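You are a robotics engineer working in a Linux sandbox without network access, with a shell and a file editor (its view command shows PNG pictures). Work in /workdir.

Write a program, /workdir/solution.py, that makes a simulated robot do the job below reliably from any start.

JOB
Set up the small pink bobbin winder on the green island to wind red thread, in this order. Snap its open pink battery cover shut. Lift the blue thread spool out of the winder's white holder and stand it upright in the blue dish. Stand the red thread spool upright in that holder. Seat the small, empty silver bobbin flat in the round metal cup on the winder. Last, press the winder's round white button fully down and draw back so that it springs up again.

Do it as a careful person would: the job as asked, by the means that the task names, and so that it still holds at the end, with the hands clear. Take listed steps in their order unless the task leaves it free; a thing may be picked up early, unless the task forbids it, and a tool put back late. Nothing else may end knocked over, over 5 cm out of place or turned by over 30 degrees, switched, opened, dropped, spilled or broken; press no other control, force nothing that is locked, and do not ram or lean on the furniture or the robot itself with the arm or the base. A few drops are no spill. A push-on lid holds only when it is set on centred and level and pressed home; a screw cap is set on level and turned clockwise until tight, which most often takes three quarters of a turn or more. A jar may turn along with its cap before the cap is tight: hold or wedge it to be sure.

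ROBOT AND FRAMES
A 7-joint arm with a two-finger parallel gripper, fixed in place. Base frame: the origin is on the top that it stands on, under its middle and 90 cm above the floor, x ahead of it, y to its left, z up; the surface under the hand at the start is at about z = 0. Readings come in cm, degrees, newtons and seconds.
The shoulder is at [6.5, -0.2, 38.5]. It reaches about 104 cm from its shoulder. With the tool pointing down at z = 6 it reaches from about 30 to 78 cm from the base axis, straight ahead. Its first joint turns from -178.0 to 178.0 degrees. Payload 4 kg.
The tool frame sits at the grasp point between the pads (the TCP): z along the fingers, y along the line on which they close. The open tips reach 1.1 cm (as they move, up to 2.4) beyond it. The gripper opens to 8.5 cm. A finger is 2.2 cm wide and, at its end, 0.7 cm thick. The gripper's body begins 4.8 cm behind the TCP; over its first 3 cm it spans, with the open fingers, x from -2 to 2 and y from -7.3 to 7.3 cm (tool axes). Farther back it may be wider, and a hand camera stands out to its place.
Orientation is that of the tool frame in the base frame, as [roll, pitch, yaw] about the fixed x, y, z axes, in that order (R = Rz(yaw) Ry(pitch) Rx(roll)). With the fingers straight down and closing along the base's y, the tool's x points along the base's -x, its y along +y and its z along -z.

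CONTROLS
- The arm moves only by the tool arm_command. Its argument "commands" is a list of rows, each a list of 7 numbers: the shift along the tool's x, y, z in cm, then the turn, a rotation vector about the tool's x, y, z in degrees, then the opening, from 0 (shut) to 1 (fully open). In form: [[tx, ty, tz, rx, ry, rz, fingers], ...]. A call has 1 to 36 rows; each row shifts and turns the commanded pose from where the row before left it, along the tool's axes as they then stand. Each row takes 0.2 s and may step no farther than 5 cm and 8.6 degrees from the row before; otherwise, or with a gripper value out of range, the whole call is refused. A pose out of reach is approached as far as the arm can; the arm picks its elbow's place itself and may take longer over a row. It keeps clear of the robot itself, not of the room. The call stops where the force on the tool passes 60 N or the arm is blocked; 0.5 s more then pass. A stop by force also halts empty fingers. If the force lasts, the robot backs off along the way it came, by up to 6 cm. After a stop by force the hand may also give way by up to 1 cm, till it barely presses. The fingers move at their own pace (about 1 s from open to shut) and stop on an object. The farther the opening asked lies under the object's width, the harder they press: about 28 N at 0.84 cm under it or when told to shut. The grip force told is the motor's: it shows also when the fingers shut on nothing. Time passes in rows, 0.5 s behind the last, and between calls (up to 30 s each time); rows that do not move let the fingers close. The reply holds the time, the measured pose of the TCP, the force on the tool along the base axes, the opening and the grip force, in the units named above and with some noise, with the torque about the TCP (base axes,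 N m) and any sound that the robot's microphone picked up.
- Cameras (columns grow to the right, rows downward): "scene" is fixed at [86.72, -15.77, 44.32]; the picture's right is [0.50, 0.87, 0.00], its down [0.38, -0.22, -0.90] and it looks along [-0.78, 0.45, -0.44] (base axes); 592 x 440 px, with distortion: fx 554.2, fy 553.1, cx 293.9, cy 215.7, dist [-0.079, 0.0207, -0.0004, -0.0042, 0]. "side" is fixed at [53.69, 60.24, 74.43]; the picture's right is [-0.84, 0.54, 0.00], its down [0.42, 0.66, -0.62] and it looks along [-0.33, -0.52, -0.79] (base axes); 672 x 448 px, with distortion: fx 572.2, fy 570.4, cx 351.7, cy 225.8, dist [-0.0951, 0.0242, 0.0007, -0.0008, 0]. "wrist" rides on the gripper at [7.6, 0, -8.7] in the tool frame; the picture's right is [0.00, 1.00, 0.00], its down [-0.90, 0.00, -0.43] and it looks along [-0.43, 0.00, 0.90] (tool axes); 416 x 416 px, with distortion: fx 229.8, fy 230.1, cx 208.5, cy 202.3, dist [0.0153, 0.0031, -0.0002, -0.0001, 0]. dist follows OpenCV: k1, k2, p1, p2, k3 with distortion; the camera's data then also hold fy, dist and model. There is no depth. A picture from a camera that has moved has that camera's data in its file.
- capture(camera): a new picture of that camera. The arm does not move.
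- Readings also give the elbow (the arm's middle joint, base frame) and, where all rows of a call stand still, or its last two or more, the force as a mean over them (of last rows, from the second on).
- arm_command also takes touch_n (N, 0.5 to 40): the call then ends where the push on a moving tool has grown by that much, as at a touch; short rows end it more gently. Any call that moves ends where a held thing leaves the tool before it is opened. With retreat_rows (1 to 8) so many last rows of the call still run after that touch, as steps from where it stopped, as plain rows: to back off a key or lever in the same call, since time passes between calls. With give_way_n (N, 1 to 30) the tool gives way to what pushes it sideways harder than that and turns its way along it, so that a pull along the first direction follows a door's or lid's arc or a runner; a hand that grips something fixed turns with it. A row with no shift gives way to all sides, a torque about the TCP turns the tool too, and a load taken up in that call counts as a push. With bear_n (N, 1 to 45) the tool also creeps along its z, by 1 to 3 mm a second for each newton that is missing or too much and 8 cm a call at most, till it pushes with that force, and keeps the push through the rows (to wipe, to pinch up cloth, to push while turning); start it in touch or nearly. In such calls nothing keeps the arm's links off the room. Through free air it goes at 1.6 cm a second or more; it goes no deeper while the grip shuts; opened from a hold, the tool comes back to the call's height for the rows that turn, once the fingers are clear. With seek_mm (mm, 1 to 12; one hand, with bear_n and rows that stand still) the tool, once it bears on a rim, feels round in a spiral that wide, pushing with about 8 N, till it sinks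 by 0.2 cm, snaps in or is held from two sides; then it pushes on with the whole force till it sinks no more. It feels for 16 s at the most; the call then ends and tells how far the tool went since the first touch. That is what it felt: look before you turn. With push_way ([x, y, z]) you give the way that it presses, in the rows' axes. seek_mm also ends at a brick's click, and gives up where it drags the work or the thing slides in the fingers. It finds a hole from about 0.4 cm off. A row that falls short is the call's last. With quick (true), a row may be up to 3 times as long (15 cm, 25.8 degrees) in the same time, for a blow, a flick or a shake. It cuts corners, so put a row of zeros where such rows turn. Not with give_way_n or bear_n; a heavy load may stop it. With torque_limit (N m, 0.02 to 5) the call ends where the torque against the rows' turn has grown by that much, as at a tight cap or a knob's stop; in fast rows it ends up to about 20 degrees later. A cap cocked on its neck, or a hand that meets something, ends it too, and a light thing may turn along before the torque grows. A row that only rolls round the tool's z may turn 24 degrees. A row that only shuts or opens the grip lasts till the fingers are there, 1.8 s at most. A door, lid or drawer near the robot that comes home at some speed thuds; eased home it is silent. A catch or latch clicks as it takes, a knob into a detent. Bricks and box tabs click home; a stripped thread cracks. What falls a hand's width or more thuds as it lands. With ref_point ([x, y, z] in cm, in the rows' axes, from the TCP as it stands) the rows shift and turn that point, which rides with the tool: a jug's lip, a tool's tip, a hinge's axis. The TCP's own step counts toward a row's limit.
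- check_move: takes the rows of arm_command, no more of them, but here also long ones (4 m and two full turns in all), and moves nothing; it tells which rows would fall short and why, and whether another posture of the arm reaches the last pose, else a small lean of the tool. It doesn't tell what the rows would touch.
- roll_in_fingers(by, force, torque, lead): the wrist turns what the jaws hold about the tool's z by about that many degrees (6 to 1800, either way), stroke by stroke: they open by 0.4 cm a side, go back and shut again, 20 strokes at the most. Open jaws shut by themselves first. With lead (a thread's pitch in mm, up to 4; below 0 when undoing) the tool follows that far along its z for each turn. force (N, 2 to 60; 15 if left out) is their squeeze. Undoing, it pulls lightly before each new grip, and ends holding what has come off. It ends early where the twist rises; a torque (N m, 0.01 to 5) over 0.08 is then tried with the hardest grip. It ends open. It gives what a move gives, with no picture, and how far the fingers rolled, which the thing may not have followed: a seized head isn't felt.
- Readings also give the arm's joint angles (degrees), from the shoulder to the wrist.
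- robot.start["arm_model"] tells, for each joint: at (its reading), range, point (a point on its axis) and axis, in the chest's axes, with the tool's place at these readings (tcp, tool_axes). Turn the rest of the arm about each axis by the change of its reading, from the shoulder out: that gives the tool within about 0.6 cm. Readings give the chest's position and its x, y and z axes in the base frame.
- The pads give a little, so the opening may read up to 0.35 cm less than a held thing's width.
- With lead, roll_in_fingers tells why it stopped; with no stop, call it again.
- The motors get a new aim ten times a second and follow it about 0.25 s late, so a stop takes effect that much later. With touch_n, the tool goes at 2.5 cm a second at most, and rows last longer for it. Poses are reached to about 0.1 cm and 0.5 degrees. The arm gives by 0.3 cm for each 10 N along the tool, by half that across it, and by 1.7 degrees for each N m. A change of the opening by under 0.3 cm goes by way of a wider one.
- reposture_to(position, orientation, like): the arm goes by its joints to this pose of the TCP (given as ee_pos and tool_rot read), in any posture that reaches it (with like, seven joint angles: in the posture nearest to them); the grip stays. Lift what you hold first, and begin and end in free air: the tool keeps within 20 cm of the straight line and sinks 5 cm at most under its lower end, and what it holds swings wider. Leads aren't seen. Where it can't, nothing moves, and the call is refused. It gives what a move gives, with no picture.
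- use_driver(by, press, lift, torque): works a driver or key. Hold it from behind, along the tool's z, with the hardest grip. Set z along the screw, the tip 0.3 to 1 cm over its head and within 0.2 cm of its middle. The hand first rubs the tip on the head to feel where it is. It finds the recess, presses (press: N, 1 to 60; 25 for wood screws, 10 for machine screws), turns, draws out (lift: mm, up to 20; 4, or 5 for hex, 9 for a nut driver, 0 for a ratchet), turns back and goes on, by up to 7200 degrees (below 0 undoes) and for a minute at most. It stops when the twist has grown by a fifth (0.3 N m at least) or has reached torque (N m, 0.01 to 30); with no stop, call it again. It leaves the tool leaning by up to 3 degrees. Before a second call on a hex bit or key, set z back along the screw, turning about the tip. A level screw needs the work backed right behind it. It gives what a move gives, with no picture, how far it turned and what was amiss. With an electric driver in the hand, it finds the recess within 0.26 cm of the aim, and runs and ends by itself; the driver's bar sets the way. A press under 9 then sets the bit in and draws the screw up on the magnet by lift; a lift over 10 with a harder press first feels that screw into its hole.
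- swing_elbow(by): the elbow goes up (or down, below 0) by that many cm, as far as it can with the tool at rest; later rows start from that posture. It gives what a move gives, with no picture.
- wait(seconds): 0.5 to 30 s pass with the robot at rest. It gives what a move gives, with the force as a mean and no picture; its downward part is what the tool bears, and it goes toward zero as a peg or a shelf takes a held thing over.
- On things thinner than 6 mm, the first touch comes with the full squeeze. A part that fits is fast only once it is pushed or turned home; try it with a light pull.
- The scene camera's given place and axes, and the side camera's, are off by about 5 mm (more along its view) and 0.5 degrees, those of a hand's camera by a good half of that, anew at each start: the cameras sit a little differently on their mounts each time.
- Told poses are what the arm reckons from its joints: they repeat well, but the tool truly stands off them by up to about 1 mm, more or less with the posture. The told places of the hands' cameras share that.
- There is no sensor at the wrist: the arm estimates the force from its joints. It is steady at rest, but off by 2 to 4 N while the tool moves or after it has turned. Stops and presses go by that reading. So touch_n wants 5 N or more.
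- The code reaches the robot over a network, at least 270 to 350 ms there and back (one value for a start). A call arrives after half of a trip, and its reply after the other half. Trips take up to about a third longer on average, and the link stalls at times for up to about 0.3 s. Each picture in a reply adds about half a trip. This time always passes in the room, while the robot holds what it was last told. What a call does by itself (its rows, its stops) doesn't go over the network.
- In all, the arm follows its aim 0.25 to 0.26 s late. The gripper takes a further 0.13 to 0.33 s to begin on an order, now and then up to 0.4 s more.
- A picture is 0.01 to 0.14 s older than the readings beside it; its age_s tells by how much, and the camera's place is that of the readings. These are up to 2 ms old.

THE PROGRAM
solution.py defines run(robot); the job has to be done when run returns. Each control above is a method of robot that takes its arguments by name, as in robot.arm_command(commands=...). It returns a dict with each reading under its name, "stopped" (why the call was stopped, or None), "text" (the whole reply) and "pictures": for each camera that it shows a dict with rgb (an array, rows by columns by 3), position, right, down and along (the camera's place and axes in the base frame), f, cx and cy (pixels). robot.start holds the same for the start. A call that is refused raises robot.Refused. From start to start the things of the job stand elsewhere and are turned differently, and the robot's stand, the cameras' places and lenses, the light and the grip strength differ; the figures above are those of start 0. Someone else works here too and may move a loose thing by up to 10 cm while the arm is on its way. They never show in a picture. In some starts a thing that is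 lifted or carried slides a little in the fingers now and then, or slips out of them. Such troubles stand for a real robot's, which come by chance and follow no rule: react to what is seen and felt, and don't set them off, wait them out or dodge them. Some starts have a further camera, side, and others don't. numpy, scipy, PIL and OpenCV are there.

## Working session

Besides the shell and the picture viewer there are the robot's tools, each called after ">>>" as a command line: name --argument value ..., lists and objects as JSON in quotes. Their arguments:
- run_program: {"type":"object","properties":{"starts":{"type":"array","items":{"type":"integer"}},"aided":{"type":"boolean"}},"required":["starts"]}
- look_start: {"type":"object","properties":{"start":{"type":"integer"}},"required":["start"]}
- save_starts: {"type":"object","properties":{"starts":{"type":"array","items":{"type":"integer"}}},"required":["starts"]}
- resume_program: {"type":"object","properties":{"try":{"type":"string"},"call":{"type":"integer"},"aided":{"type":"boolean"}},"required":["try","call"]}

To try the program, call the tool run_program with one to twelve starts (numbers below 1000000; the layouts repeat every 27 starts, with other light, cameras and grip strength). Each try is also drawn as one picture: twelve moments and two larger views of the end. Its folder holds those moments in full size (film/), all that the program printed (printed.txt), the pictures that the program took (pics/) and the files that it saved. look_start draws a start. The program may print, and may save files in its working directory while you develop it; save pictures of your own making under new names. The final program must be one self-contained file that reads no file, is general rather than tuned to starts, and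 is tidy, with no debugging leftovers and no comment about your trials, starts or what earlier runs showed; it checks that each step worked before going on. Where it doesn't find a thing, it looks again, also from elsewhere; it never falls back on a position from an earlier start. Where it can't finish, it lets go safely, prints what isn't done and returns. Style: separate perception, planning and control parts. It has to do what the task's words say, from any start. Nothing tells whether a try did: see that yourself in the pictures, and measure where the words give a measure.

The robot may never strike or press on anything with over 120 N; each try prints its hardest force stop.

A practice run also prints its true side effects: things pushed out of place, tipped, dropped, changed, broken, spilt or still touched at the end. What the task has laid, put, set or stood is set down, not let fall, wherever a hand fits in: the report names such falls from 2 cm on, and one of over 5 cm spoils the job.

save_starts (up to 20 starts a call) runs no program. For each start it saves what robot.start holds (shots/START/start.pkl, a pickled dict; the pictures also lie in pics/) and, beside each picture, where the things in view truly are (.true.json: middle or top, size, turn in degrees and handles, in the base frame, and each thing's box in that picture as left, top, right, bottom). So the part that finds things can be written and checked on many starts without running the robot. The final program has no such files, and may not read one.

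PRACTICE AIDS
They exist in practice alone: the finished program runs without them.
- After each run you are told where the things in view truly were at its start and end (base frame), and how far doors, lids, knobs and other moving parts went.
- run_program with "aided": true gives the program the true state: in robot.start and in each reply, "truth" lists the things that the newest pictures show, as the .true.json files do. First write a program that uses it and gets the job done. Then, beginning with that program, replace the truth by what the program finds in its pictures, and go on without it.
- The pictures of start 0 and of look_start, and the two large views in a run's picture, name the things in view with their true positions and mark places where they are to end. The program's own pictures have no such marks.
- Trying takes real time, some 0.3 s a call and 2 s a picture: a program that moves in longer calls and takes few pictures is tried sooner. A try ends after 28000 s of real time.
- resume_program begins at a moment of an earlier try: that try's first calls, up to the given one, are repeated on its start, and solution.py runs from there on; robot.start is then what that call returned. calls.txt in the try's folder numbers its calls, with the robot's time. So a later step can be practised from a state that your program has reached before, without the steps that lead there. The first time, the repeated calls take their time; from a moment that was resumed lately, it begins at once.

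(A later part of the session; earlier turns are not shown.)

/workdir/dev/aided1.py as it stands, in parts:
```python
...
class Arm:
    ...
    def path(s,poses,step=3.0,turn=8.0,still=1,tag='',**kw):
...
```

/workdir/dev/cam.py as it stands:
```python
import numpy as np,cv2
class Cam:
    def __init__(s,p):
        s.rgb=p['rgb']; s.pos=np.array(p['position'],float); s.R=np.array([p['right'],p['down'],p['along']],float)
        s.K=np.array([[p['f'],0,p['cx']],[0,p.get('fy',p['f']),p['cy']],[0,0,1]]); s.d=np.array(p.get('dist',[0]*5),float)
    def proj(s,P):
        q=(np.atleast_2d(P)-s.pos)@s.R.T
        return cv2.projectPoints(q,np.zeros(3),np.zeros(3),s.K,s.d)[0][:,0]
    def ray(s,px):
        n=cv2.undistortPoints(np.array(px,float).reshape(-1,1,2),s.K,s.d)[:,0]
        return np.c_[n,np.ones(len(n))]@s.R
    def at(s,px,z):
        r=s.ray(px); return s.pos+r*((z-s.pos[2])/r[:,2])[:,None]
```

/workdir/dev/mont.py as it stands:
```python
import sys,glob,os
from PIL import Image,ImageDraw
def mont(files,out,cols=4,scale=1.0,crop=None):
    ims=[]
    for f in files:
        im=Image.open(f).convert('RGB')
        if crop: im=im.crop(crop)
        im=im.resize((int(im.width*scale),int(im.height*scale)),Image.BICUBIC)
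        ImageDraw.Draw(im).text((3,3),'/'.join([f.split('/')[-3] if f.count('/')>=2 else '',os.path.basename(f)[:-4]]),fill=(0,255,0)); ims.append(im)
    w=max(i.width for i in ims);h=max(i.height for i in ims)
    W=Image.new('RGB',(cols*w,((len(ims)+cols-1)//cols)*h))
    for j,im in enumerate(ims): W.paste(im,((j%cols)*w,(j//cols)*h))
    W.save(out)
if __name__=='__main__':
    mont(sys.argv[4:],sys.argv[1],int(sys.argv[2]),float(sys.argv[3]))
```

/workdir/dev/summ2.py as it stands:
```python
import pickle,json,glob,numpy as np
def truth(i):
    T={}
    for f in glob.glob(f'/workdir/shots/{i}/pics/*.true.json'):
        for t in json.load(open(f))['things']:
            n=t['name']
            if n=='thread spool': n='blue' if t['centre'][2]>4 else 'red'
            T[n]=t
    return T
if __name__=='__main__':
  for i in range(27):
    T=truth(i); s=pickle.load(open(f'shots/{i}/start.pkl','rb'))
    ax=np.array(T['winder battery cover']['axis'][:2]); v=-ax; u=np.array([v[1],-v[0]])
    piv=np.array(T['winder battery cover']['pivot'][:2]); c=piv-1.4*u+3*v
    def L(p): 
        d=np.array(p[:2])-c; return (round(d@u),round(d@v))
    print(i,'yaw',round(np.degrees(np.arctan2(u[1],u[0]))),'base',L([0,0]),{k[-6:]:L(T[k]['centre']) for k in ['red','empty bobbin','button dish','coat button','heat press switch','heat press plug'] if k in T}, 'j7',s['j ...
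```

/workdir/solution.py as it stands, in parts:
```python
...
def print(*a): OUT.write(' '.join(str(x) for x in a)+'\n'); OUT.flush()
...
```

>>> run_program --starts '[1,4,21]' --aided true

```text
start 1: the program ran to its end; ended at 62 s after 26 calls; force stops 0; side effects: none; picture: runs/008_start1/film.png
truly, at the start (base frame, cm): winder battery cover middle [44.7, -2.9, 7.2], turned to 90.0 degrees (shut 0.0, open 90.0); thread spool middle [41.2, -4.4, 6.1], turned 0.0 degrees; button dish middle [49.8, 25.1, 1.8], turned -41.0 degrees; thread spool middle [53.1, -27.5, 2.5], turned -167.0 degrees; winder spool holder top [41.2, -4.4, 3.6], turned 90.0 degrees; empty bobbin middle [37.9, 19.4, 0.6], turned 53.0 degrees; inside of the winder spindle top [41.2, 4.6, 4.1], turned 90.0 degrees; winder button middle [45.4, 4.9, 3.9], slid to -0.0 (shut 0.0, open 0.3); heat press switch middle [68.6, 3.9, 15.9], turned to -0.0 degrees (shut 0.0, open 50.0); heat press plug middle [59.5, -25.8, 12.7], turned 180.0 degrees; rechargeable battery middle [45.6, -2.8, 4.3], turned 90.0 degrees; heat press cord middle [62.1, -19.5, 2.5]; heat press dial middle [68.6, 9.1, 5.5], turned to 0.0 degrees (shut 0.0, open 180.0); bobbin winder middle [43.0, 0.1, 3.0], turned 90.0 degrees; heat press lid middle [89.0, -5.0, 28.5], turned to 57.7 degrees (shut 0.0, open 58.0); winder spindle middle [41.2, 4.6, 4.1], turned to 0.0 degrees (shut 0.0, open 360.0)
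truly, at the end (base frame, cm): winder battery cover middle [44.7, -2.9, 7.2], turned to 90.0 degrees (shut 0.0, open 90.0); thread spool middle [41.2, -4.4, 6.1], turned 0.0 degrees; button dish middle [49.8, 25.1, 1.8], turned -41.0 degrees; thread spool middle [53.1, -27.5, 2.5], turned -167.0 degrees; winder spool holder top [41.2, -4.4, 3.6], turned 90.0 degrees; empty bobbin middle [37.9, 19.4, 0.6], turned 53.0 degrees; inside of the winder spindle top [41.2, 4.6, 4.1], turned 90.0 degrees; winder button middle [45.4, 4.9, 3.9], slid to -0.0 (shut 0.0, open 0.3); rechargeable battery middle [45.6, -2.8, 4.3], turned 90.0 degrees; winder spindle middle [41.2, 4.6, 4.1], turned to 0.0 degrees (shut 0.0, open 360.0); bobbin winder middle [43.0, 0.1, 3.0], turned 90.0 degrees; heat press switch middle [68.6, 3.9, 15.9], turned to -0.0 degrees (shut 0.0, open 50.0); heat press plug middle [59.5, -25.8, 12.7], turned 180.0 degrees; heat press dial middle [68.6, 9.1, 5.5], turned to 0.0 degrees (shut 0.0, open 180.0); coat button middle [30.0, -18.9, 0.2], turned 0.0 degrees; heat press cord middle [62.1, -19.5, 2.5]
truly, parts that move: winder battery cover turns from 0 (shut) to 90 (open) degrees: 90 at the start, 90 to 90 on the way, 90 at the end; winder button slides from 0 (shut) to 3 (open) mm: -0 at the start, -0 to -0 on the way, -0 at the end; heat press switch turns from 0 (shut) to 50 (open) degrees: -0 at the start, -0 to -0 on the way, -0 at the end; heat press dial turns from 0 (shut) to 180 (open) degrees: 0 at the start, 0 to 0 on the way, 0 at the end; heat press lid turns from 0 (shut) to 58 (open) degrees: 57.7 at the start, 57.7 to 57.7 on the way, 57.7 at the end; winder spindle turns from 0 (shut) to 360 (open) degrees: 0 at the start, 0 to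 0 on the way, 0 at the end

start 4: the program ran to its end; ended at 58 s after 26 calls; force stops 0; side effects: none; picture: runs/008_start4/film.png
truly, at the start (base frame, cm): winder battery cover middle [44.7, 0.0, 7.2], turned to 90.0 degrees (shut 0.0, open 90.0); thread spool middle [41.2, -1.5, 6.1], turned 0.0 degrees; button dish middle [52.9, 27.0, 1.8], turned -10.0 degrees; thread spool middle [58.4, 2.1, 2.5], turned -119.0 degrees; winder spool holder top [41.2, -1.5, 3.6], turned 90.0 degrees; empty bobbin middle [58.5, 15.0, 0.6], turned -157.0 degrees; inside of the winder spindle top [41.2, 7.5, 4.1], turned 90.0 degrees; winder button middle [45.4, 7.8, 3.9], slid to -0.0 (shut 0.0, open 0.3); heat press switch middle [68.6, 8.9, 15.9], turned to -0.0 degrees (shut 0.0, open 50.0); rechargeable battery middle [45.6, 0.1, 4.3], turned 90.0 degrees; winder spindle middle [41.2, 7.5, 4.1], turned to 0.0 degrees (shut 0.0, open 360.0); heat press dial middle [68.6, 14.1, 5.5], turned to 0.0 degrees (shut 0.0, open 180.0); bobbin winder middle [43.0, 3.0, 3.0], turned 90.0 degrees; heat press plug middle [59.5, -20.8, 12.7], turned 180.0 degrees; heat press lid middle [89.0, 0.0, 28.5], turned to 57.7 degrees (shut 0.0, open 58.0); heat press cord middle [62.1, -14.5, 2.5]
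truly, at the end (base frame, cm): winder battery cover middle [44.7, 0.0, 7.2], turned to 90.0 degrees (shut 0.0, open 90.0); thread spool middle [41.2, -1.5, 6.1], turned 0.0 degrees; button dish middle [52.9, 27.0, 1.8], turned -10.0 degrees; thread spool middle [58.4, 2.1, 2.5], turned -119.0 degrees; winder spool holder top [41.2, -1.5, 3.6], turned 90.0 degrees; empty bobbin middle [58.5, 15.0, 0.6], turned -157.0 degrees; inside of the winder spindle top [41.2, 7.5, 4.1], turned 90.0 degrees; winder button middle [45.4, 7.8, 3.9], slid to -0.0 (shut 0.0, open 0.3); rechargeable battery middle [45.6, 0.1, 4.3], turned 90.0 degrees; winder spindle middle [41.2, 7.5, 4.1], turned to 0.0 degrees (shut 0.0, open 360.0); bobbin winder middle [43.0, 3.0, 3.0], turned 90.0 degrees; heat press switch middle [68.6, 8.9, 15.9], turned to -0.0 degrees (shut 0.0, open 50.0); heat press plug middle [59.5, -20.8, 12.7], turned 180.0 degrees; heat press dial middle [68.6, 14.1, 5.5], turned to 0.0 degrees (shut 0.0, open 180.0); coat button middle [30.0, -16.0, 0.2], turned 0.0 degrees; heat press cord middle [62.1, -14.5, 2.5]
truly, parts that move: winder battery cover turns from 0 (shut) to 90 (open) degrees: 90 at the start, 90 to 90 on the way, 90 at the end; winder button slides from 0 (shut) to 3 (open) mm: -0 at the start, -0 to -0 on the way, -0 at the end; heat press switch turns from 0 (shut) to 50 (open) degrees: -0 at the start, -0 to -0 on the way, -0 at the end; winder spindle turns from 0 (shut) to 360 (open) degrees: 0 at the start, 0 to 0 on the way, 0 at the end; heat press dial turns from 0 (shut) to 180 (open) degrees: 0 at the start, 0 to 0 on the way, 0 at the end; heat press lid turns from 0 (shut) to 58 (open) degrees: 57.7 at the start, 57.7 to 57.7 on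 the way, 57.7 at the end

start 21: the program ran to its end; ended at 61 s after 26 calls; force stops 0; side effects: none; picture: runs/008_start21/film.png
truly, at the start (base frame, cm): winder battery cover middle [44.7, -3.6, 7.2], turned to 90.0 degrees (shut 0.0, open 90.0); thread spool middle [41.2, -5.1, 6.1], turned 0.0 degrees; button dish middle [30.4, 26.0, 1.8], turned -13.0 degrees; thread spool middle [55.9, -20.5, 2.5], turned -58.0 degrees; winder spool holder top [41.2, -5.1, 3.6], turned 90.0 degrees; empty bobbin middle [49.1, 13.4, 0.6], turned 111.0 degrees; inside of the winder spindle top [41.2, 3.9, 4.1], turned 90.0 degrees; winder button middle [45.4, 4.2, 3.9], slid to -0.0 (shut 0.0, open 0.3); heat press switch middle [68.6, 3.9, 15.9], turned to -0.0 degrees (shut 0.0, open 50.0); rechargeable battery middle [45.6, -3.5, 4.3], turned 90.0 degrees; heat press plug middle [59.5, -25.8, 12.7], turned 180.0 degrees; winder spindle middle [41.2, 3.9, 4.1], turned to 0.0 degrees (shut 0.0, open 360.0); bobbin winder middle [43.0, -0.6, 3.0], turned 90.0 degrees; heat press dial middle [68.6, 9.1, 5.5], turned to 0.0 degrees (shut 0.0, open 180.0); heat press cord middle [62.1, -19.5, 2.5]; heat press lid middle [89.0, -5.0, 28.5], turned to 57.7 degrees (shut 0.0, open 58.0)
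truly, at the end (base frame, cm): winder battery cover middle [44.7, -3.6, 7.2], turned to 90.0 degrees (shut 0.0, open 90.0); thread spool middle [41.2, -5.1, 6.1], turned 0.0 degrees; button dish middle [30.4, 26.0, 1.8], turned -13.0 degrees; thread spool middle [55.9, -20.5, 2.5], turned -58.0 degrees; winder spool holder top [41.2, -5.1, 3.6], turned 90.0 degrees; empty bobbin middle [49.1, 13.4, 0.6], turned 111.0 degrees; inside of the winder spindle top [41.2, 3.9, 4.1], turned 90.0 degrees; winder button middle [45.4, 4.2, 3.9], slid to -0.0 (shut 0.0, open 0.3); rechargeable battery middle [45.6, -3.5, 4.3], turned 90.0 degrees; winder spindle middle [41.2, 3.9, 4.1], turned to 0.0 degrees (shut 0.0, open 360.0); bobbin winder middle [43.0, -0.6, 3.0], turned 90.0 degrees; heat press switch middle [68.6, 3.9, 15.9], turned to -0.0 degrees (shut 0.0, open 50.0); heat press plug middle [59.5, -25.8, 12.7], turned 180.0 degrees; heat press dial middle [68.6, 9.1, 5.5], turned to 0.0 degrees (shut 0.0, open 180.0); coat button middle [30.0, -19.6, 0.2], turned 0.0 degrees; heat press cord middle [62.1, -19.5, 2.5]
truly, parts that move: winder battery cover turns from 0 (shut) to 90 (open) degrees: 90 at the start, 90 to 90 on the way, 90 at the end; winder button slides from 0 (shut) to 3 (open) mm: -0 at the start, -0 to -0 on the way, -0 at the end; heat press switch turns from 0 (shut) to 50 (open) degrees: -0 at the start, -0 to -0 on the way, -0 at the end; winder spindle turns from 0 (shut) to 360 (open) degrees: 0 at the start, 0 to 0 on the way, 0 at the end; heat press dial turns from 0 (shut) to 180 (open) degrees: 0 at the start, 0 to 0 on the way, 0 at the end; heat press lid turns from 0 (shut) to 58 (open) degrees: 57.7 at the start, 57.7 to 57.7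 on the way, 57.7 at the end; winder battery bay spring slides from 0 (shut) to 3 (open) mm: 1.7 at the start, 1.7 to 1.7 on the way, 1.7 at the end
```

```bash
cd /workdir; grep -v shot runs/008_start1/log.txt | sed 's/F \[.*\] 8\.[0-9]*//' | cut -c1-150;  grep -E "^(start|repo|swing|it f)" runs/008_start4/log.txt | cut -c1-150; python3 dev/mont.py dev/a.png 5 0.85 $(for s in 1 4 21; do ls runs/008_start$s/pics/*wrist.png | sed -n '2,6p'; done)
```

```text
start 0.0 [58.24, -6.23, 27.48] [-179.9, 0.0, 180.0] [20.0, 42.0, 48.5, 82.4, -32.1, 70.0, -147.8] [33.0, 9.0, 69.51] None
 [43.   0.1 30. ] 2.1 [42.96, 0.06, 29.91]    [43, 21, 57, 111, -21, 58, -156] [18. 10. 78.]
reposture 9.2 [43.03, 0.1, 29.98] [179.7, -0.1, -90.0] [55.5, 45.0, 94.3, 111.0, -45.8, 78.3, -37.6] [24.11, 24.19, 67.8] None
 [43.   0.1 30. ] 10.8 [43.02, 0.11, 29.99]    [56, 45, 94, 112, -46, 78, -37] [24. 24. 68.]
swing 12.7 [43.02, 0.08, 29.99] [-179.8, -0.2, -89.5] [54.9, 52.5, 102.0, 111.4, -51.2, 85.8, -30.3] [26.51, 26.91, 63.62] None
 [ 53.1 -27.5  28. ] 17.0 [52.99, -27.49, 27.9]    [5, 67, 95, 78, -69, 100, -125] [45.  2. 54.]
 [ 53.1 -27.5  28. ] 20.9 [52.93, -27.55, 27.98]    [5, 61, 86, 78, -61, 92, -48] [43.  2. 58.]
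 [ 53.1 -27.5  28. ] 25.3 [52.97, -27.52, 27.96]    [3, 53, 71, 78, -50, 83, 36] [40.  1. 63.]
 [ 53.1 -27.5  28. ] 29.3 [52.98, -27.48, 27.95]    [-3, 46, 54, 78, -38, 75, 108] [36. -2. 67.]
swing 32.2 [52.94, -27.51, 27.91] [-179.9, -0.4, 49.4] [5.4, 65.6, 93.1, 78.2, -66.8, 97.9, 124.5] [44.49, 2.4, 55.28] None
 [37.9 19.4 28. ] 37.1 [37.78, 19.41, 27.98]    [82, 65, 110, 113, -59, 97, 69] [12. 38. 56.]
 [37.9 19.4 28. ] 43.0 [37.8, 19.44, 27.93]    [82, 66, 111, 113, -60, 99, -81] [13. 38. 55.]
swing 44.7 [37.8, 19.44, 27.94] [179.9, -0.1, -118.7] [81.7, 66.5, 111.0, 112.7, -59.9, 98.7, -81.0] [12.99, 38.21, 54.69] None
 [49.8 25.1 28. ] 50.1 [49.8, 25.1, 28.0]    [68, 51, 76, 87, -50, 81, 41] [19. 31. 64.]
 [49.8 25.1 28. ] 56.1 [49.76, 25.07, 27.9]    [70, 68, 100, 87, -68, 100, -98] [21. 36. 54.]
swing 57.9 [49.77, 25.08, 27.93] [-179.9, -0.1, -119.8] [70.0, 65.4, 96.9, 87.3, -65.4, 97.3, -99.4] [20.28, 35.79, 55.4] None
 [43.   0.1 30. ] 61.1 [42.96, 0.15, 29.98]    [56, 48, 98, 111, -48, 81, -35] [25. 25. 66.]
start 0.0 [53.78, 7.96, 31.07] [180.0, 0.1, -180.0] [51.4, 51.0, 84.3, 88.7, -50.8, 86.3, -145.9] [27.5, 25.08, 64.5] None
reposture 7.6 [43.02, 3.02, 30.0] [179.9, 0.0, -85.4] [60.0, 45.0, 94.3, 110.9, -46.0, 78.4, -37.4] [22.2, 25.5, 67.81] None
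swing 11.0 [42.94, 2.95, 29.99] [179.9, -0.1, -85.4] [59.1, 52.4, 101.6, 111.1, -51.0, 86.0, -30.9] [24.5, 28.29, 63.58] None
swing 29.9 [58.41, 2.16, 28.01] [179.8, 0.0, 82.2] [40.6, 64.7, 94.0, 83.0, -65.3, 96.5, 126.9] [35.88, 24.01, 55.89] None
swing 40.5 [58.46, 14.99, 28.09] [180.0, 0.2, -133.9] [51.7, 66.4, 94.5, 77.9, -67.8, 98.9, -105.1] [31.0, 29.71, 54.7] None
swing 53.7 [52.91, 27.03, 28.1] [-179.9, 0.0, -119.8] [66.3, 65.8, 94.0, 78.8, -66.8, 98.1, -104.7] [22.59, 34.89, 55.2] None
```

View /workdir/dev/a.png

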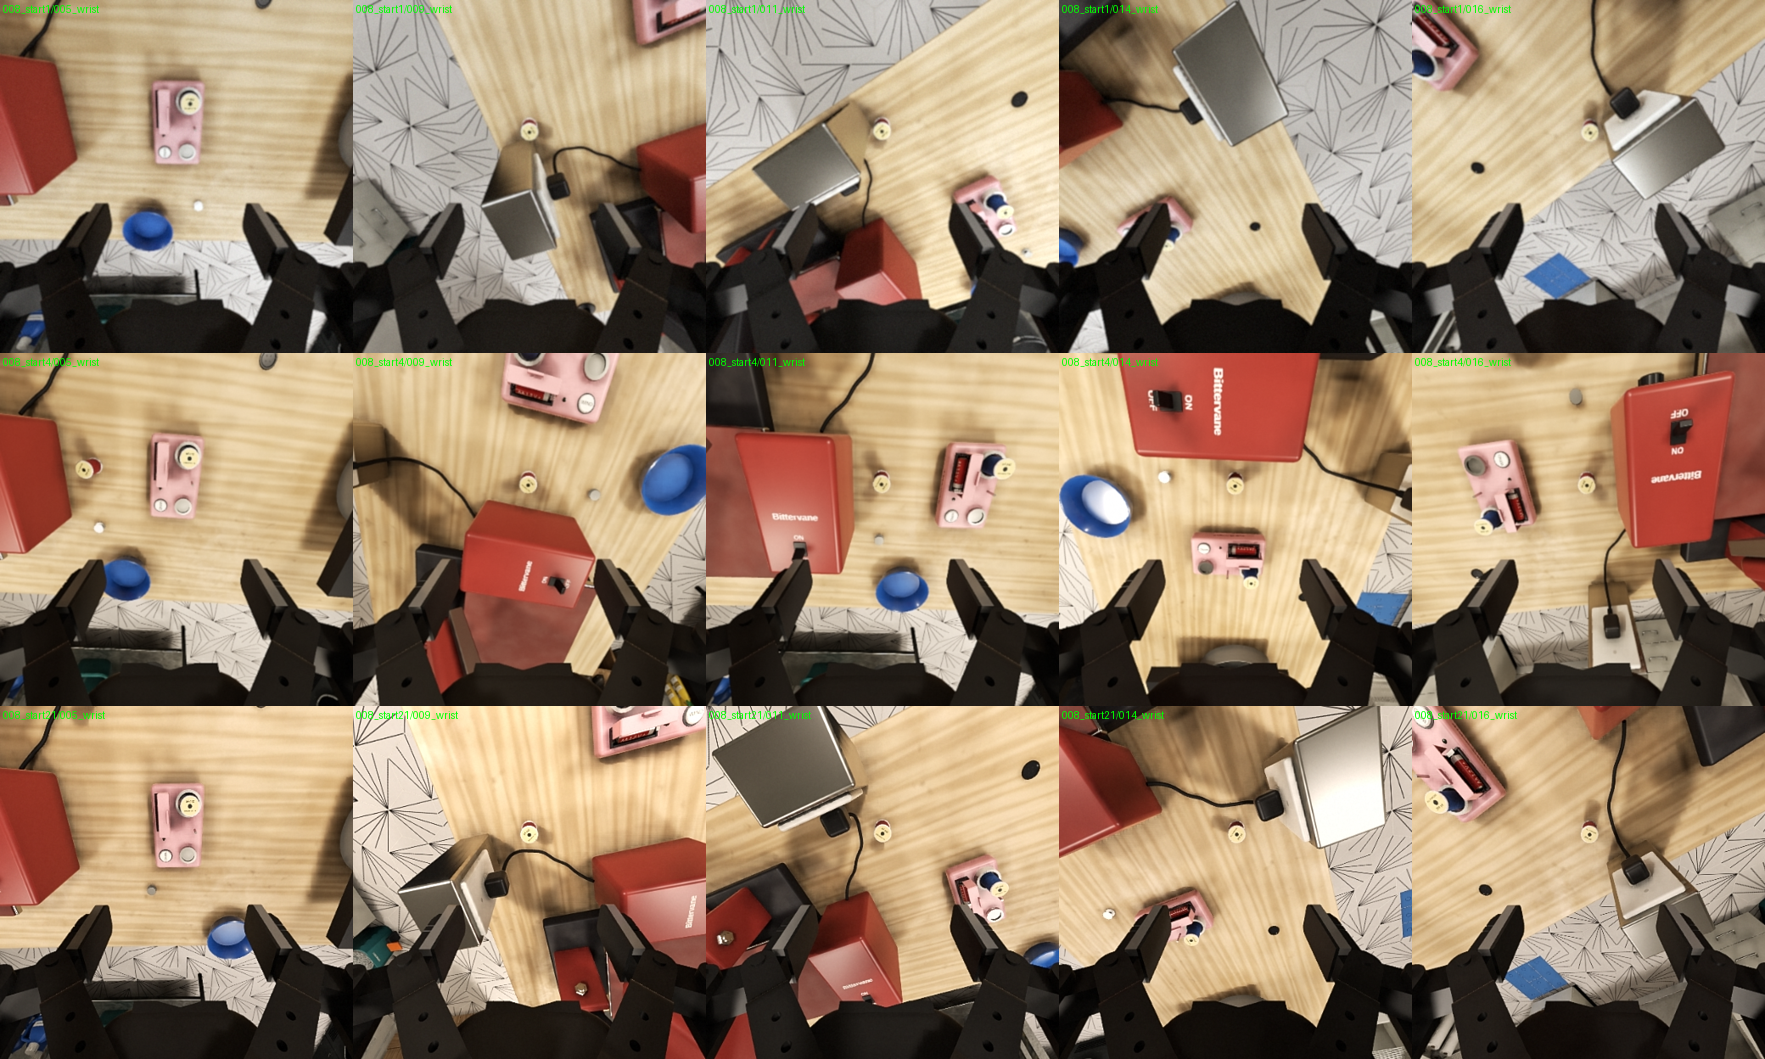

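```bash
cd /workdir; python3 - <<'E'
import sys; sys.path.insert(0,'/workdir/dev')
from cam import *; import pickle
L=pickle.load(open('runs/005_start6/log.pkl','rb'))
ims=[]
for i,box in ((4,(130,70,290,250)),(18,(150,130,310,310)),(27,(130,110,290,290))):
    e=L[i]; ims.append(cv2.resize(e['pic']['rgb'][box[1]:box[3],box[0]:box[2]],None,fx=3.6,fy=3.6,interpolation=cv2.INTER_CUBIC))
cv2.imwrite('dev/a.png',np.hstack(ims)[...,::-1])
# colour statistics
import json,glob
from summ2 import truth
rows={}
for i in range(27):
    s=pickle.load(open(f'shots/{i}/start.pkl','rb')); T=truth(i)
    v=-np.array(T['winder battery cover']['axis']); u=np.array([v[1],-v[0],0]); c=np.array(T['winder battery cover']['pivot'])-1.4*u+3*v; c[2]=0
    for cn,p in s['pictures'].items():
        C=Cam(p); f=C.rgb.astype(float); names=[t['name'] for t in json.load(open(f'shots/{i}/pics/000_{cn}.true.json'))['things'] if 'box' in t]
        if 'bobbin winder' not in names: continue
        def col(P):
            q=C.proj(np.array(P,float)).round().astype(int); ok=(q>=0).all(1)&(q[:,0]<f.shape[1])&(q[:,1]<f.shape[0])
            return np.median(f[q[ok,1],q[ok,0]],0) if ok.any() else np.full(3,np.nan)
        for k,P in dict(wood=[c+a*u+b*v for a in(-9,-12,9,12) for b in (-12,-6,0,6,12)],pink=[c+a*u+b*v+[0,0,3.6] for a in(-1,0,-3) for b in (0,1.5,2)],red=[np.array(T['red']['centre'])+[0,0,z] for z in (-.5,0,.3)],dish=[np.array(T['button dish']['centre'])+[x,y,0] for x in (-3,3) for y in (-3,3)]).items():
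            R,G,B=col(P); S=R+G+B; rows.setdefault(k,[]).append([S/3,(R+B-2*G)/S,(R-B)/S])
for k,r in rows.items(): print(k,np.nanpercentile(r,[2,10,50,90,98],axis=0).T.round(3).tolist())
d=np.array(rows['pink'])-np.array(rows['wood']); print(np.nanpercentile(d,[2,10,50,90,98],axis=0).T.round(3).tolist())
E
```

```text
wood [[164.073, 173.7, 197.833, 217.733, 229.7], [-0.047, -0.037, -0.026, -0.017, 0.025], [0.046, 0.064, 0.093, 0.138, 0.153]]
pink [[68.3, 108.833, 202.5, 233.667, 245.967], [0.003, 0.026, 0.061, 0.095, 0.219], [-0.002, 0.022, 0.065, 0.131, 0.243]]
red [[40.833, 58.867, 86.667, 223.133, 240.067], [-0.074, -0.052, 0.407, 0.487, 0.524], [0.037, 0.066, 0.471, 0.564, 0.604]]
dish [[60.827, 65.9, 88.167, 117.167, 133.36], [-0.003, 0.067, 0.128, 0.167, 0.188], [-0.492, -0.453, -0.363, -0.237, -0.167]]
[[-121.3, -89.833, 8.667, 24.0, 30.283], [-0.01, 0.055, 0.087, 0.121, 0.229], [-0.086, -0.062, -0.04, 0.03, 0.133]]
```

View /workdir/dev/a.png

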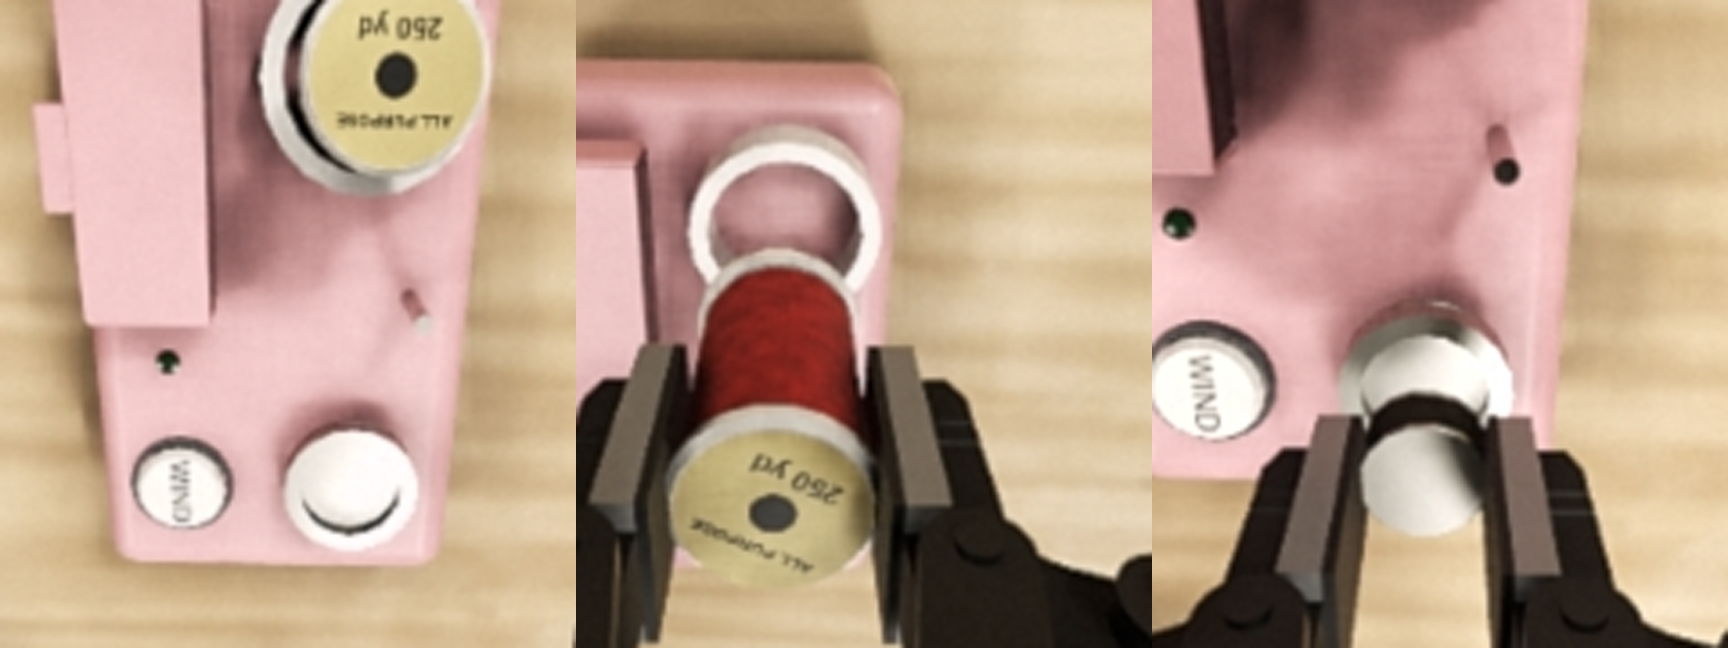

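```bash
cd /workdir; ls; ls dev; ls runs; cat dev/aided1.py; cat dev/cam.py; cat dev/summ2.py; cat dev/mont.py; cat dev/rel.py
```

```text
dev
pics
runs
shots
solution.py
start0
a.png
aided1.py
b.png
cam.py
m_scene0.png
m_scene1.png
m_scene2.png
m_side0.png
m_side1.png
m_side2.png
m_w.png
m_wrist0.png
m_wrist1.png
m_wrist2.png
mont.py
rel.py
summ.py
summ2.py
zoom.png
003_start0
004_start0
005_start10
005_start13
005_start2
005_start5
005_start6
005_start7
006_start4
007_start4
008_start1
008_start21
008_start4
import numpy as np, pickle, time
from scipy.spatial.transform import Rotation as Rot
def down(yaw):
    return Rot.from_euler('xyz',[180,0,yaw],degrees=True)
wrap=lambda a:(a+180)%360-180
az=lambda p:np.degrees(np.arctan2(p[1],p[0]-6))
LOG=[]
class Arm:
    def __init__(s,robot):
        s.robot=robot; s.grip=1.0; s.T={}; s.note(robot.start,True)
        j=robot.start['joint angles']; s.yaw=180.0 if j[6]>0 else -180.0
    def note(s,r,sync=False):
        s.r=r; s.pos=np.array(r['ee_pos']); s.rot=Rot.from_euler('xyz',r['tool_rot'],degrees=True)
        if sync or r['stopped'] or np.linalg.norm(s.pos-s.p)>1.5: s.p,s.R=s.pos,s.rot
        s.truth(r)
    def truth(s,r):
        sp=[t for t in r.get('truth',[]) if t['name']=='thread spool']
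        for t in r.get('truth',[]):
            n=t['name']
            if n=='thread spool':
                if 'blue' in s.T and 'red' in s.T:
                    d=lambda k:np.linalg.norm(np.array(s.T[k]['centre'])-t['centre'])
                    n=('blue' if t is sp[0] else 'red') if len(sp)==2 and 0 else None
                    if n is None: n='blue' if abs(wrap(t['yaw']-s.T['blue']['yaw']))<0 else None
                    continue
                n='blue' if t['centre'][2]>4 else 'red'
            s.T[n]=t
        s.sp=[(t['centre'],t['tilt']) for t in sp]
    def path(s,poses,step=3.0,turn=8.0,still=1,tag='',**kw):
        rows=[];p,R=s.p,s.R
        for q,Q in poses:
            q=np.array(q,float); rv=(R.inv()*Q).as_rotvec()
            n=max(1,int(np.ceil(max(np.linalg.norm(q-p)/step,np.degrees(np.linalg.norm(rv))/turn))))
            for i in range(n):
                rows.append([*R.inv().apply((q-p)/n),*np.degrees(rv/n),s.grip]); R=R*Rot.from_rotvec(rv/n)
            p=q
        rows+=[[0]*6+[s.grip]]*still
        s.p,s.R=p,R
        for i in range(0,len(rows),36):
            r=s.robot.arm_command(commands=[[float(x) for x in w] for w in rows[i:i+36]],**kw)
            if r['stopped']: break
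        s.note(r)
        print(tag,np.round(p,2),r['t'],r['ee_pos'],'F',r['wrist_force'],r['opening'],(r['stopped'] or '')[:60],r.get('heard',''),[round(a) for a in r['joint angles']],'|',s.sp,s.T['empty bobbin']['centre'],s.T['empty bobbin']['tilt'],s.T['button dish']['centre'],s.T['winder button']['now'])
        return r
    def go(s,q,yaw=None,**kw):
        if yaw is None: return s.path([(q,s.R)],**kw)
        q=np.array(q,float); yaw=az(q)+wrap(yaw-az(q)); n=int(abs(yaw-s.yaw)//90)+1
        P=[(s.p+(q-s.p)*(i+1)/n,down(s.yaw+(yaw-s.yaw)*(i+1)/n)) for i in range(n)]; s.yaw=yaw
        return s.path(P,**kw)
    def fingers(s,w,tag='grip'):
        s.grip=w/8.5; return s.path([],still=1,tag=tag)
    def shot(s,tag,c='wrist'):
        r=s.robot.capture(camera=c); s.truth(r)
        LOG.append(dict(tag=tag,cam=c,pic=r['pictures'][c],pos=s.r['ee_pos'],rot=s.r['tool_rot'],opening=s.r['opening'],truth=r.get('truth')))
        print('   shot',tag,s.sp,s.T['empty bobbin']['centre'],s.T['button dish']['centre'])
def run(robot):
    try: job(robot)
    finally: pickle.dump(LOG,open('log.pkl','wb'))
def job(robot):
    A=Arm(robot); T=A.T
    ax=np.array(T['winder battery cover']['axis']); v=-ax; u=np.array([v[1],-v[0],0]); z=np.array([0,0,1.])
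    c=np.array(T['winder battery cover']['pivot'])-1.4*u+3*v; c[2]=0
    yaw=np.degrees(np.arctan2(u[1],u[0]))
    W=lambda a,b,h: c+a*u+b*v+h*z
    sg=np.sign(A.yaw)
    def view(p,y,h,tag,back=3.0):
        d=np.array([np.cos(np.radians(y)),np.sin(np.radians(y)),0])
        A.go(np.array([p[0],p[1],h])-back*d,y,still=3); A.shot(tag)
    view(c,yaw+sg*90,28,'high')
    view(c,yaw+sg*90,14,'cal'); view(c,yaw,14,'cal'); view(c,yaw-sg*90,14,'cal')
    Y=yaw+90 if abs(wrap(yaw+90-az(c)))<abs(wrap(yaw-90-az(c))) else yaw-90
    A.go(W(0.1,-1.3,14),Y); A.fingers(0)
    L=2.4
    A.go(W(0.1,-1.3,7.3+L),step=1.5)
    A.path([(W(1.4+2.0*np.sin(a)-0.7,-1.3,5.45+2.0*np.cos(a)+L),A.R) for a in np.radians([0,15,30,45,60,70,80])],step=0.3,tag='arc')
    A.go(W(3.0,-3,6.6+L),step=1); 
    A.go(W(3.0,-3,4.5+L),step=0.1,touch_n=12,tag='press')
    A.go(W(3,-3,15)); A.fingers(8.5); view(c,Y,14,'shut')
    def near(p,guess):
        return min([s for s,t in A.sp],key=lambda s:np.linalg.norm(np.array(s)-guess)) if A.sp else guess
    def pick(get,h,w,tag,y):
        p=get(); view(p,y,24,tag+' far',5); p=get(); A.fingers(w+2.2); A.go([*p[:2],12],y,still=2); A.shot(tag+' hover'); p=get()
        A.go([*p[:2],12],y); A.go([*p[:2],h],step=1.5,still=2); A.shot(tag+' pre')
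        A.fingers(0,tag); A.shot(tag+' grip'); A.go([*p[:2],13.5],step=2,still=2); A.shot(tag+' lifted')
    def place(get,h,w,tag,y):
        p=get(); A.go([*p[:2],13.5],y,still=2); A.shot(tag+' hover'); p=get(); A.go([*p[:2],13.5],y); A.go([*p[:2],h+2.2],step=1.5,still=2); A.shot(tag+' pre')
        A.go([*p[:2],h-1.0],step=0.15,touch_n=5,tag=tag); A.fingers(w+1.5); A.go([*p[:2],14],step=1.5,still=2); A.shot(tag+' done')
    def yawfor(p):
        d=np.array(p)-c
        return yaw+(-100 if d@v>0 else 100)
    pick(lambda:W(-1.8,-4.5,0),8.3,2.9,'blue',Y)
    place(lambda:T['button dish']['centre'],5.1,2.9,'dish',Y)
    red0=np.array(T['red']['centre'])
    pick(lambda:near(None,red0),4.8,2.9,'red',yawfor(red0))
    place(lambda:W(-1.8,-4.5,0),8.4,2.9,'holder',Y)
    pick(lambda:T['empty bobbin']['centre'],2.95,2.0,'bobbin',yawfor(T['empty bobbin']['centre']))
    place(lambda:W(-1.8,4.5,0),7.05,2.0,'cup',Y)
    A.fingers(8.5); view(c,Y,14,'check')
    A.fingers(0)
    A.go(W(2.4,4.8,14)); A.go(W(2.4,4.8,7.2)); A.go(W(2.4,4.8,5.0),step=0.1,touch_n=25,tag='button'); A.shot('pressed')
    A.go(W(2.4,4.8,15)); A.fingers(8.5); view(c,Y,14,'end')
import numpy as np,cv2
class Cam:
    def __init__(s,p):
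        s.rgb=p['rgb']; s.pos=np.array(p['position'],float); s.R=np.array([p['right'],p['down'],p['along']],float)
        s.K=np.array([[p['f'],0,p['cx']],[0,p.get('fy',p['f']),p['cy']],[0,0,1]]); s.d=np.array(p.get('dist',[0]*5),float)
    def proj(s,P):
        q=(np.atleast_2d(P)-s.pos)@s.R.T
        return cv2.projectPoints(q,np.zeros(3),np.zeros(3),s.K,s.d)[0][:,0]
    def ray(s,px):
        n=cv2.undistortPoints(np.array(px,float).reshape(-1,1,2),s.K,s.d)[:,0]
        return np.c_[n,np.ones(len(n))]@s.R
    def at(s,px,z):
        r=s.ray(px); return s.pos+r*((z-s.pos[2])/r[:,2])[:,None]
import pickle,json,glob,numpy as np
def truth(i):
    T={}
    for f in glob.glob(f'/workdir/shots/{i}/pics/*.true.json'):
        for t in json.load(open(f))['things']:
            n=t['name']
            if n=='thread spool': n='blue' if t['centre'][2]>4 else 'red'
            T[n]=t
    return T
if __name__=='__main__':
  for i in range(27):
    T=truth(i); s=pickle.load(open(f'shots/{i}/start.pkl','rb'))
    ax=np.array(T['winder battery cover']['axis'][:2]); v=-ax; u=np.array([v[1],-v[0]])
    piv=np.array(T['winder battery cover']['pivot'][:2]); c=piv-1.4*u+3*v
    def L(p): 
        d=np.array(p[:2])-c; return (round(d@u),round(d@v))
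    print(i,'yaw',round(np.degrees(np.arctan2(u[1],u[0]))),'base',L([0,0]),{k[-6:]:L(T[k]['centre']) for k in ['red','empty bobbin','button dish','coat button','heat press switch','heat press plug'] if k in T}, 'j7',s['joint angles'][0],s['joint angles'][6])
import sys,glob,os
from PIL import Image,ImageDraw
def mont(files,out,cols=4,scale=1.0,crop=None):
    ims=[]
    for f in files:
        im=Image.open(f).convert('RGB')
        if crop: im=im.crop(crop)
        im=im.resize((int(im.width*scale),int(im.height*scale)),Image.BICUBIC)
        ImageDraw.Draw(im).text((3,3),'/'.join([f.split('/')[-3] if f.count('/')>=2 else '',os.path.basename(f)[:-4]]),fill=(0,255,0)); ims.append(im)
    w=max(i.width for i in ims);h=max(i.height for i in ims)
    W=Image.new('RGB',(cols*w,((len(ims)+cols-1)//cols)*h))
    for j,im in enumerate(ims): W.paste(im,((j%cols)*w,(j//cols)*h))
    W.save(out)
if __name__=='__main__':
    mont(sys.argv[4:],sys.argv[1],int(sys.argv[2]),float(sys.argv[3]))
import sys,pickle,numpy as np
from scipy.spatial.transform import Rotation as Rot
for run in sys.argv[1:]:
  L=pickle.load(open(f'runs/{run}/log.pkl','rb')); print(run)
  for i,e in enumerate(L):
    R=Rot.from_euler('xyz',e['rot'],degrees=True)
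    for t in e['truth']:
        if t['name'] in('thread spool','empty bobbin'):
            d=R.inv().apply(np.array(t['centre'])-e['pos'])
            if np.linalg.norm(d)<5: print(' ',i,e['tag'],t['name'],d.round(2),'tilt',t['tilt'],'open',e['opening'])
```

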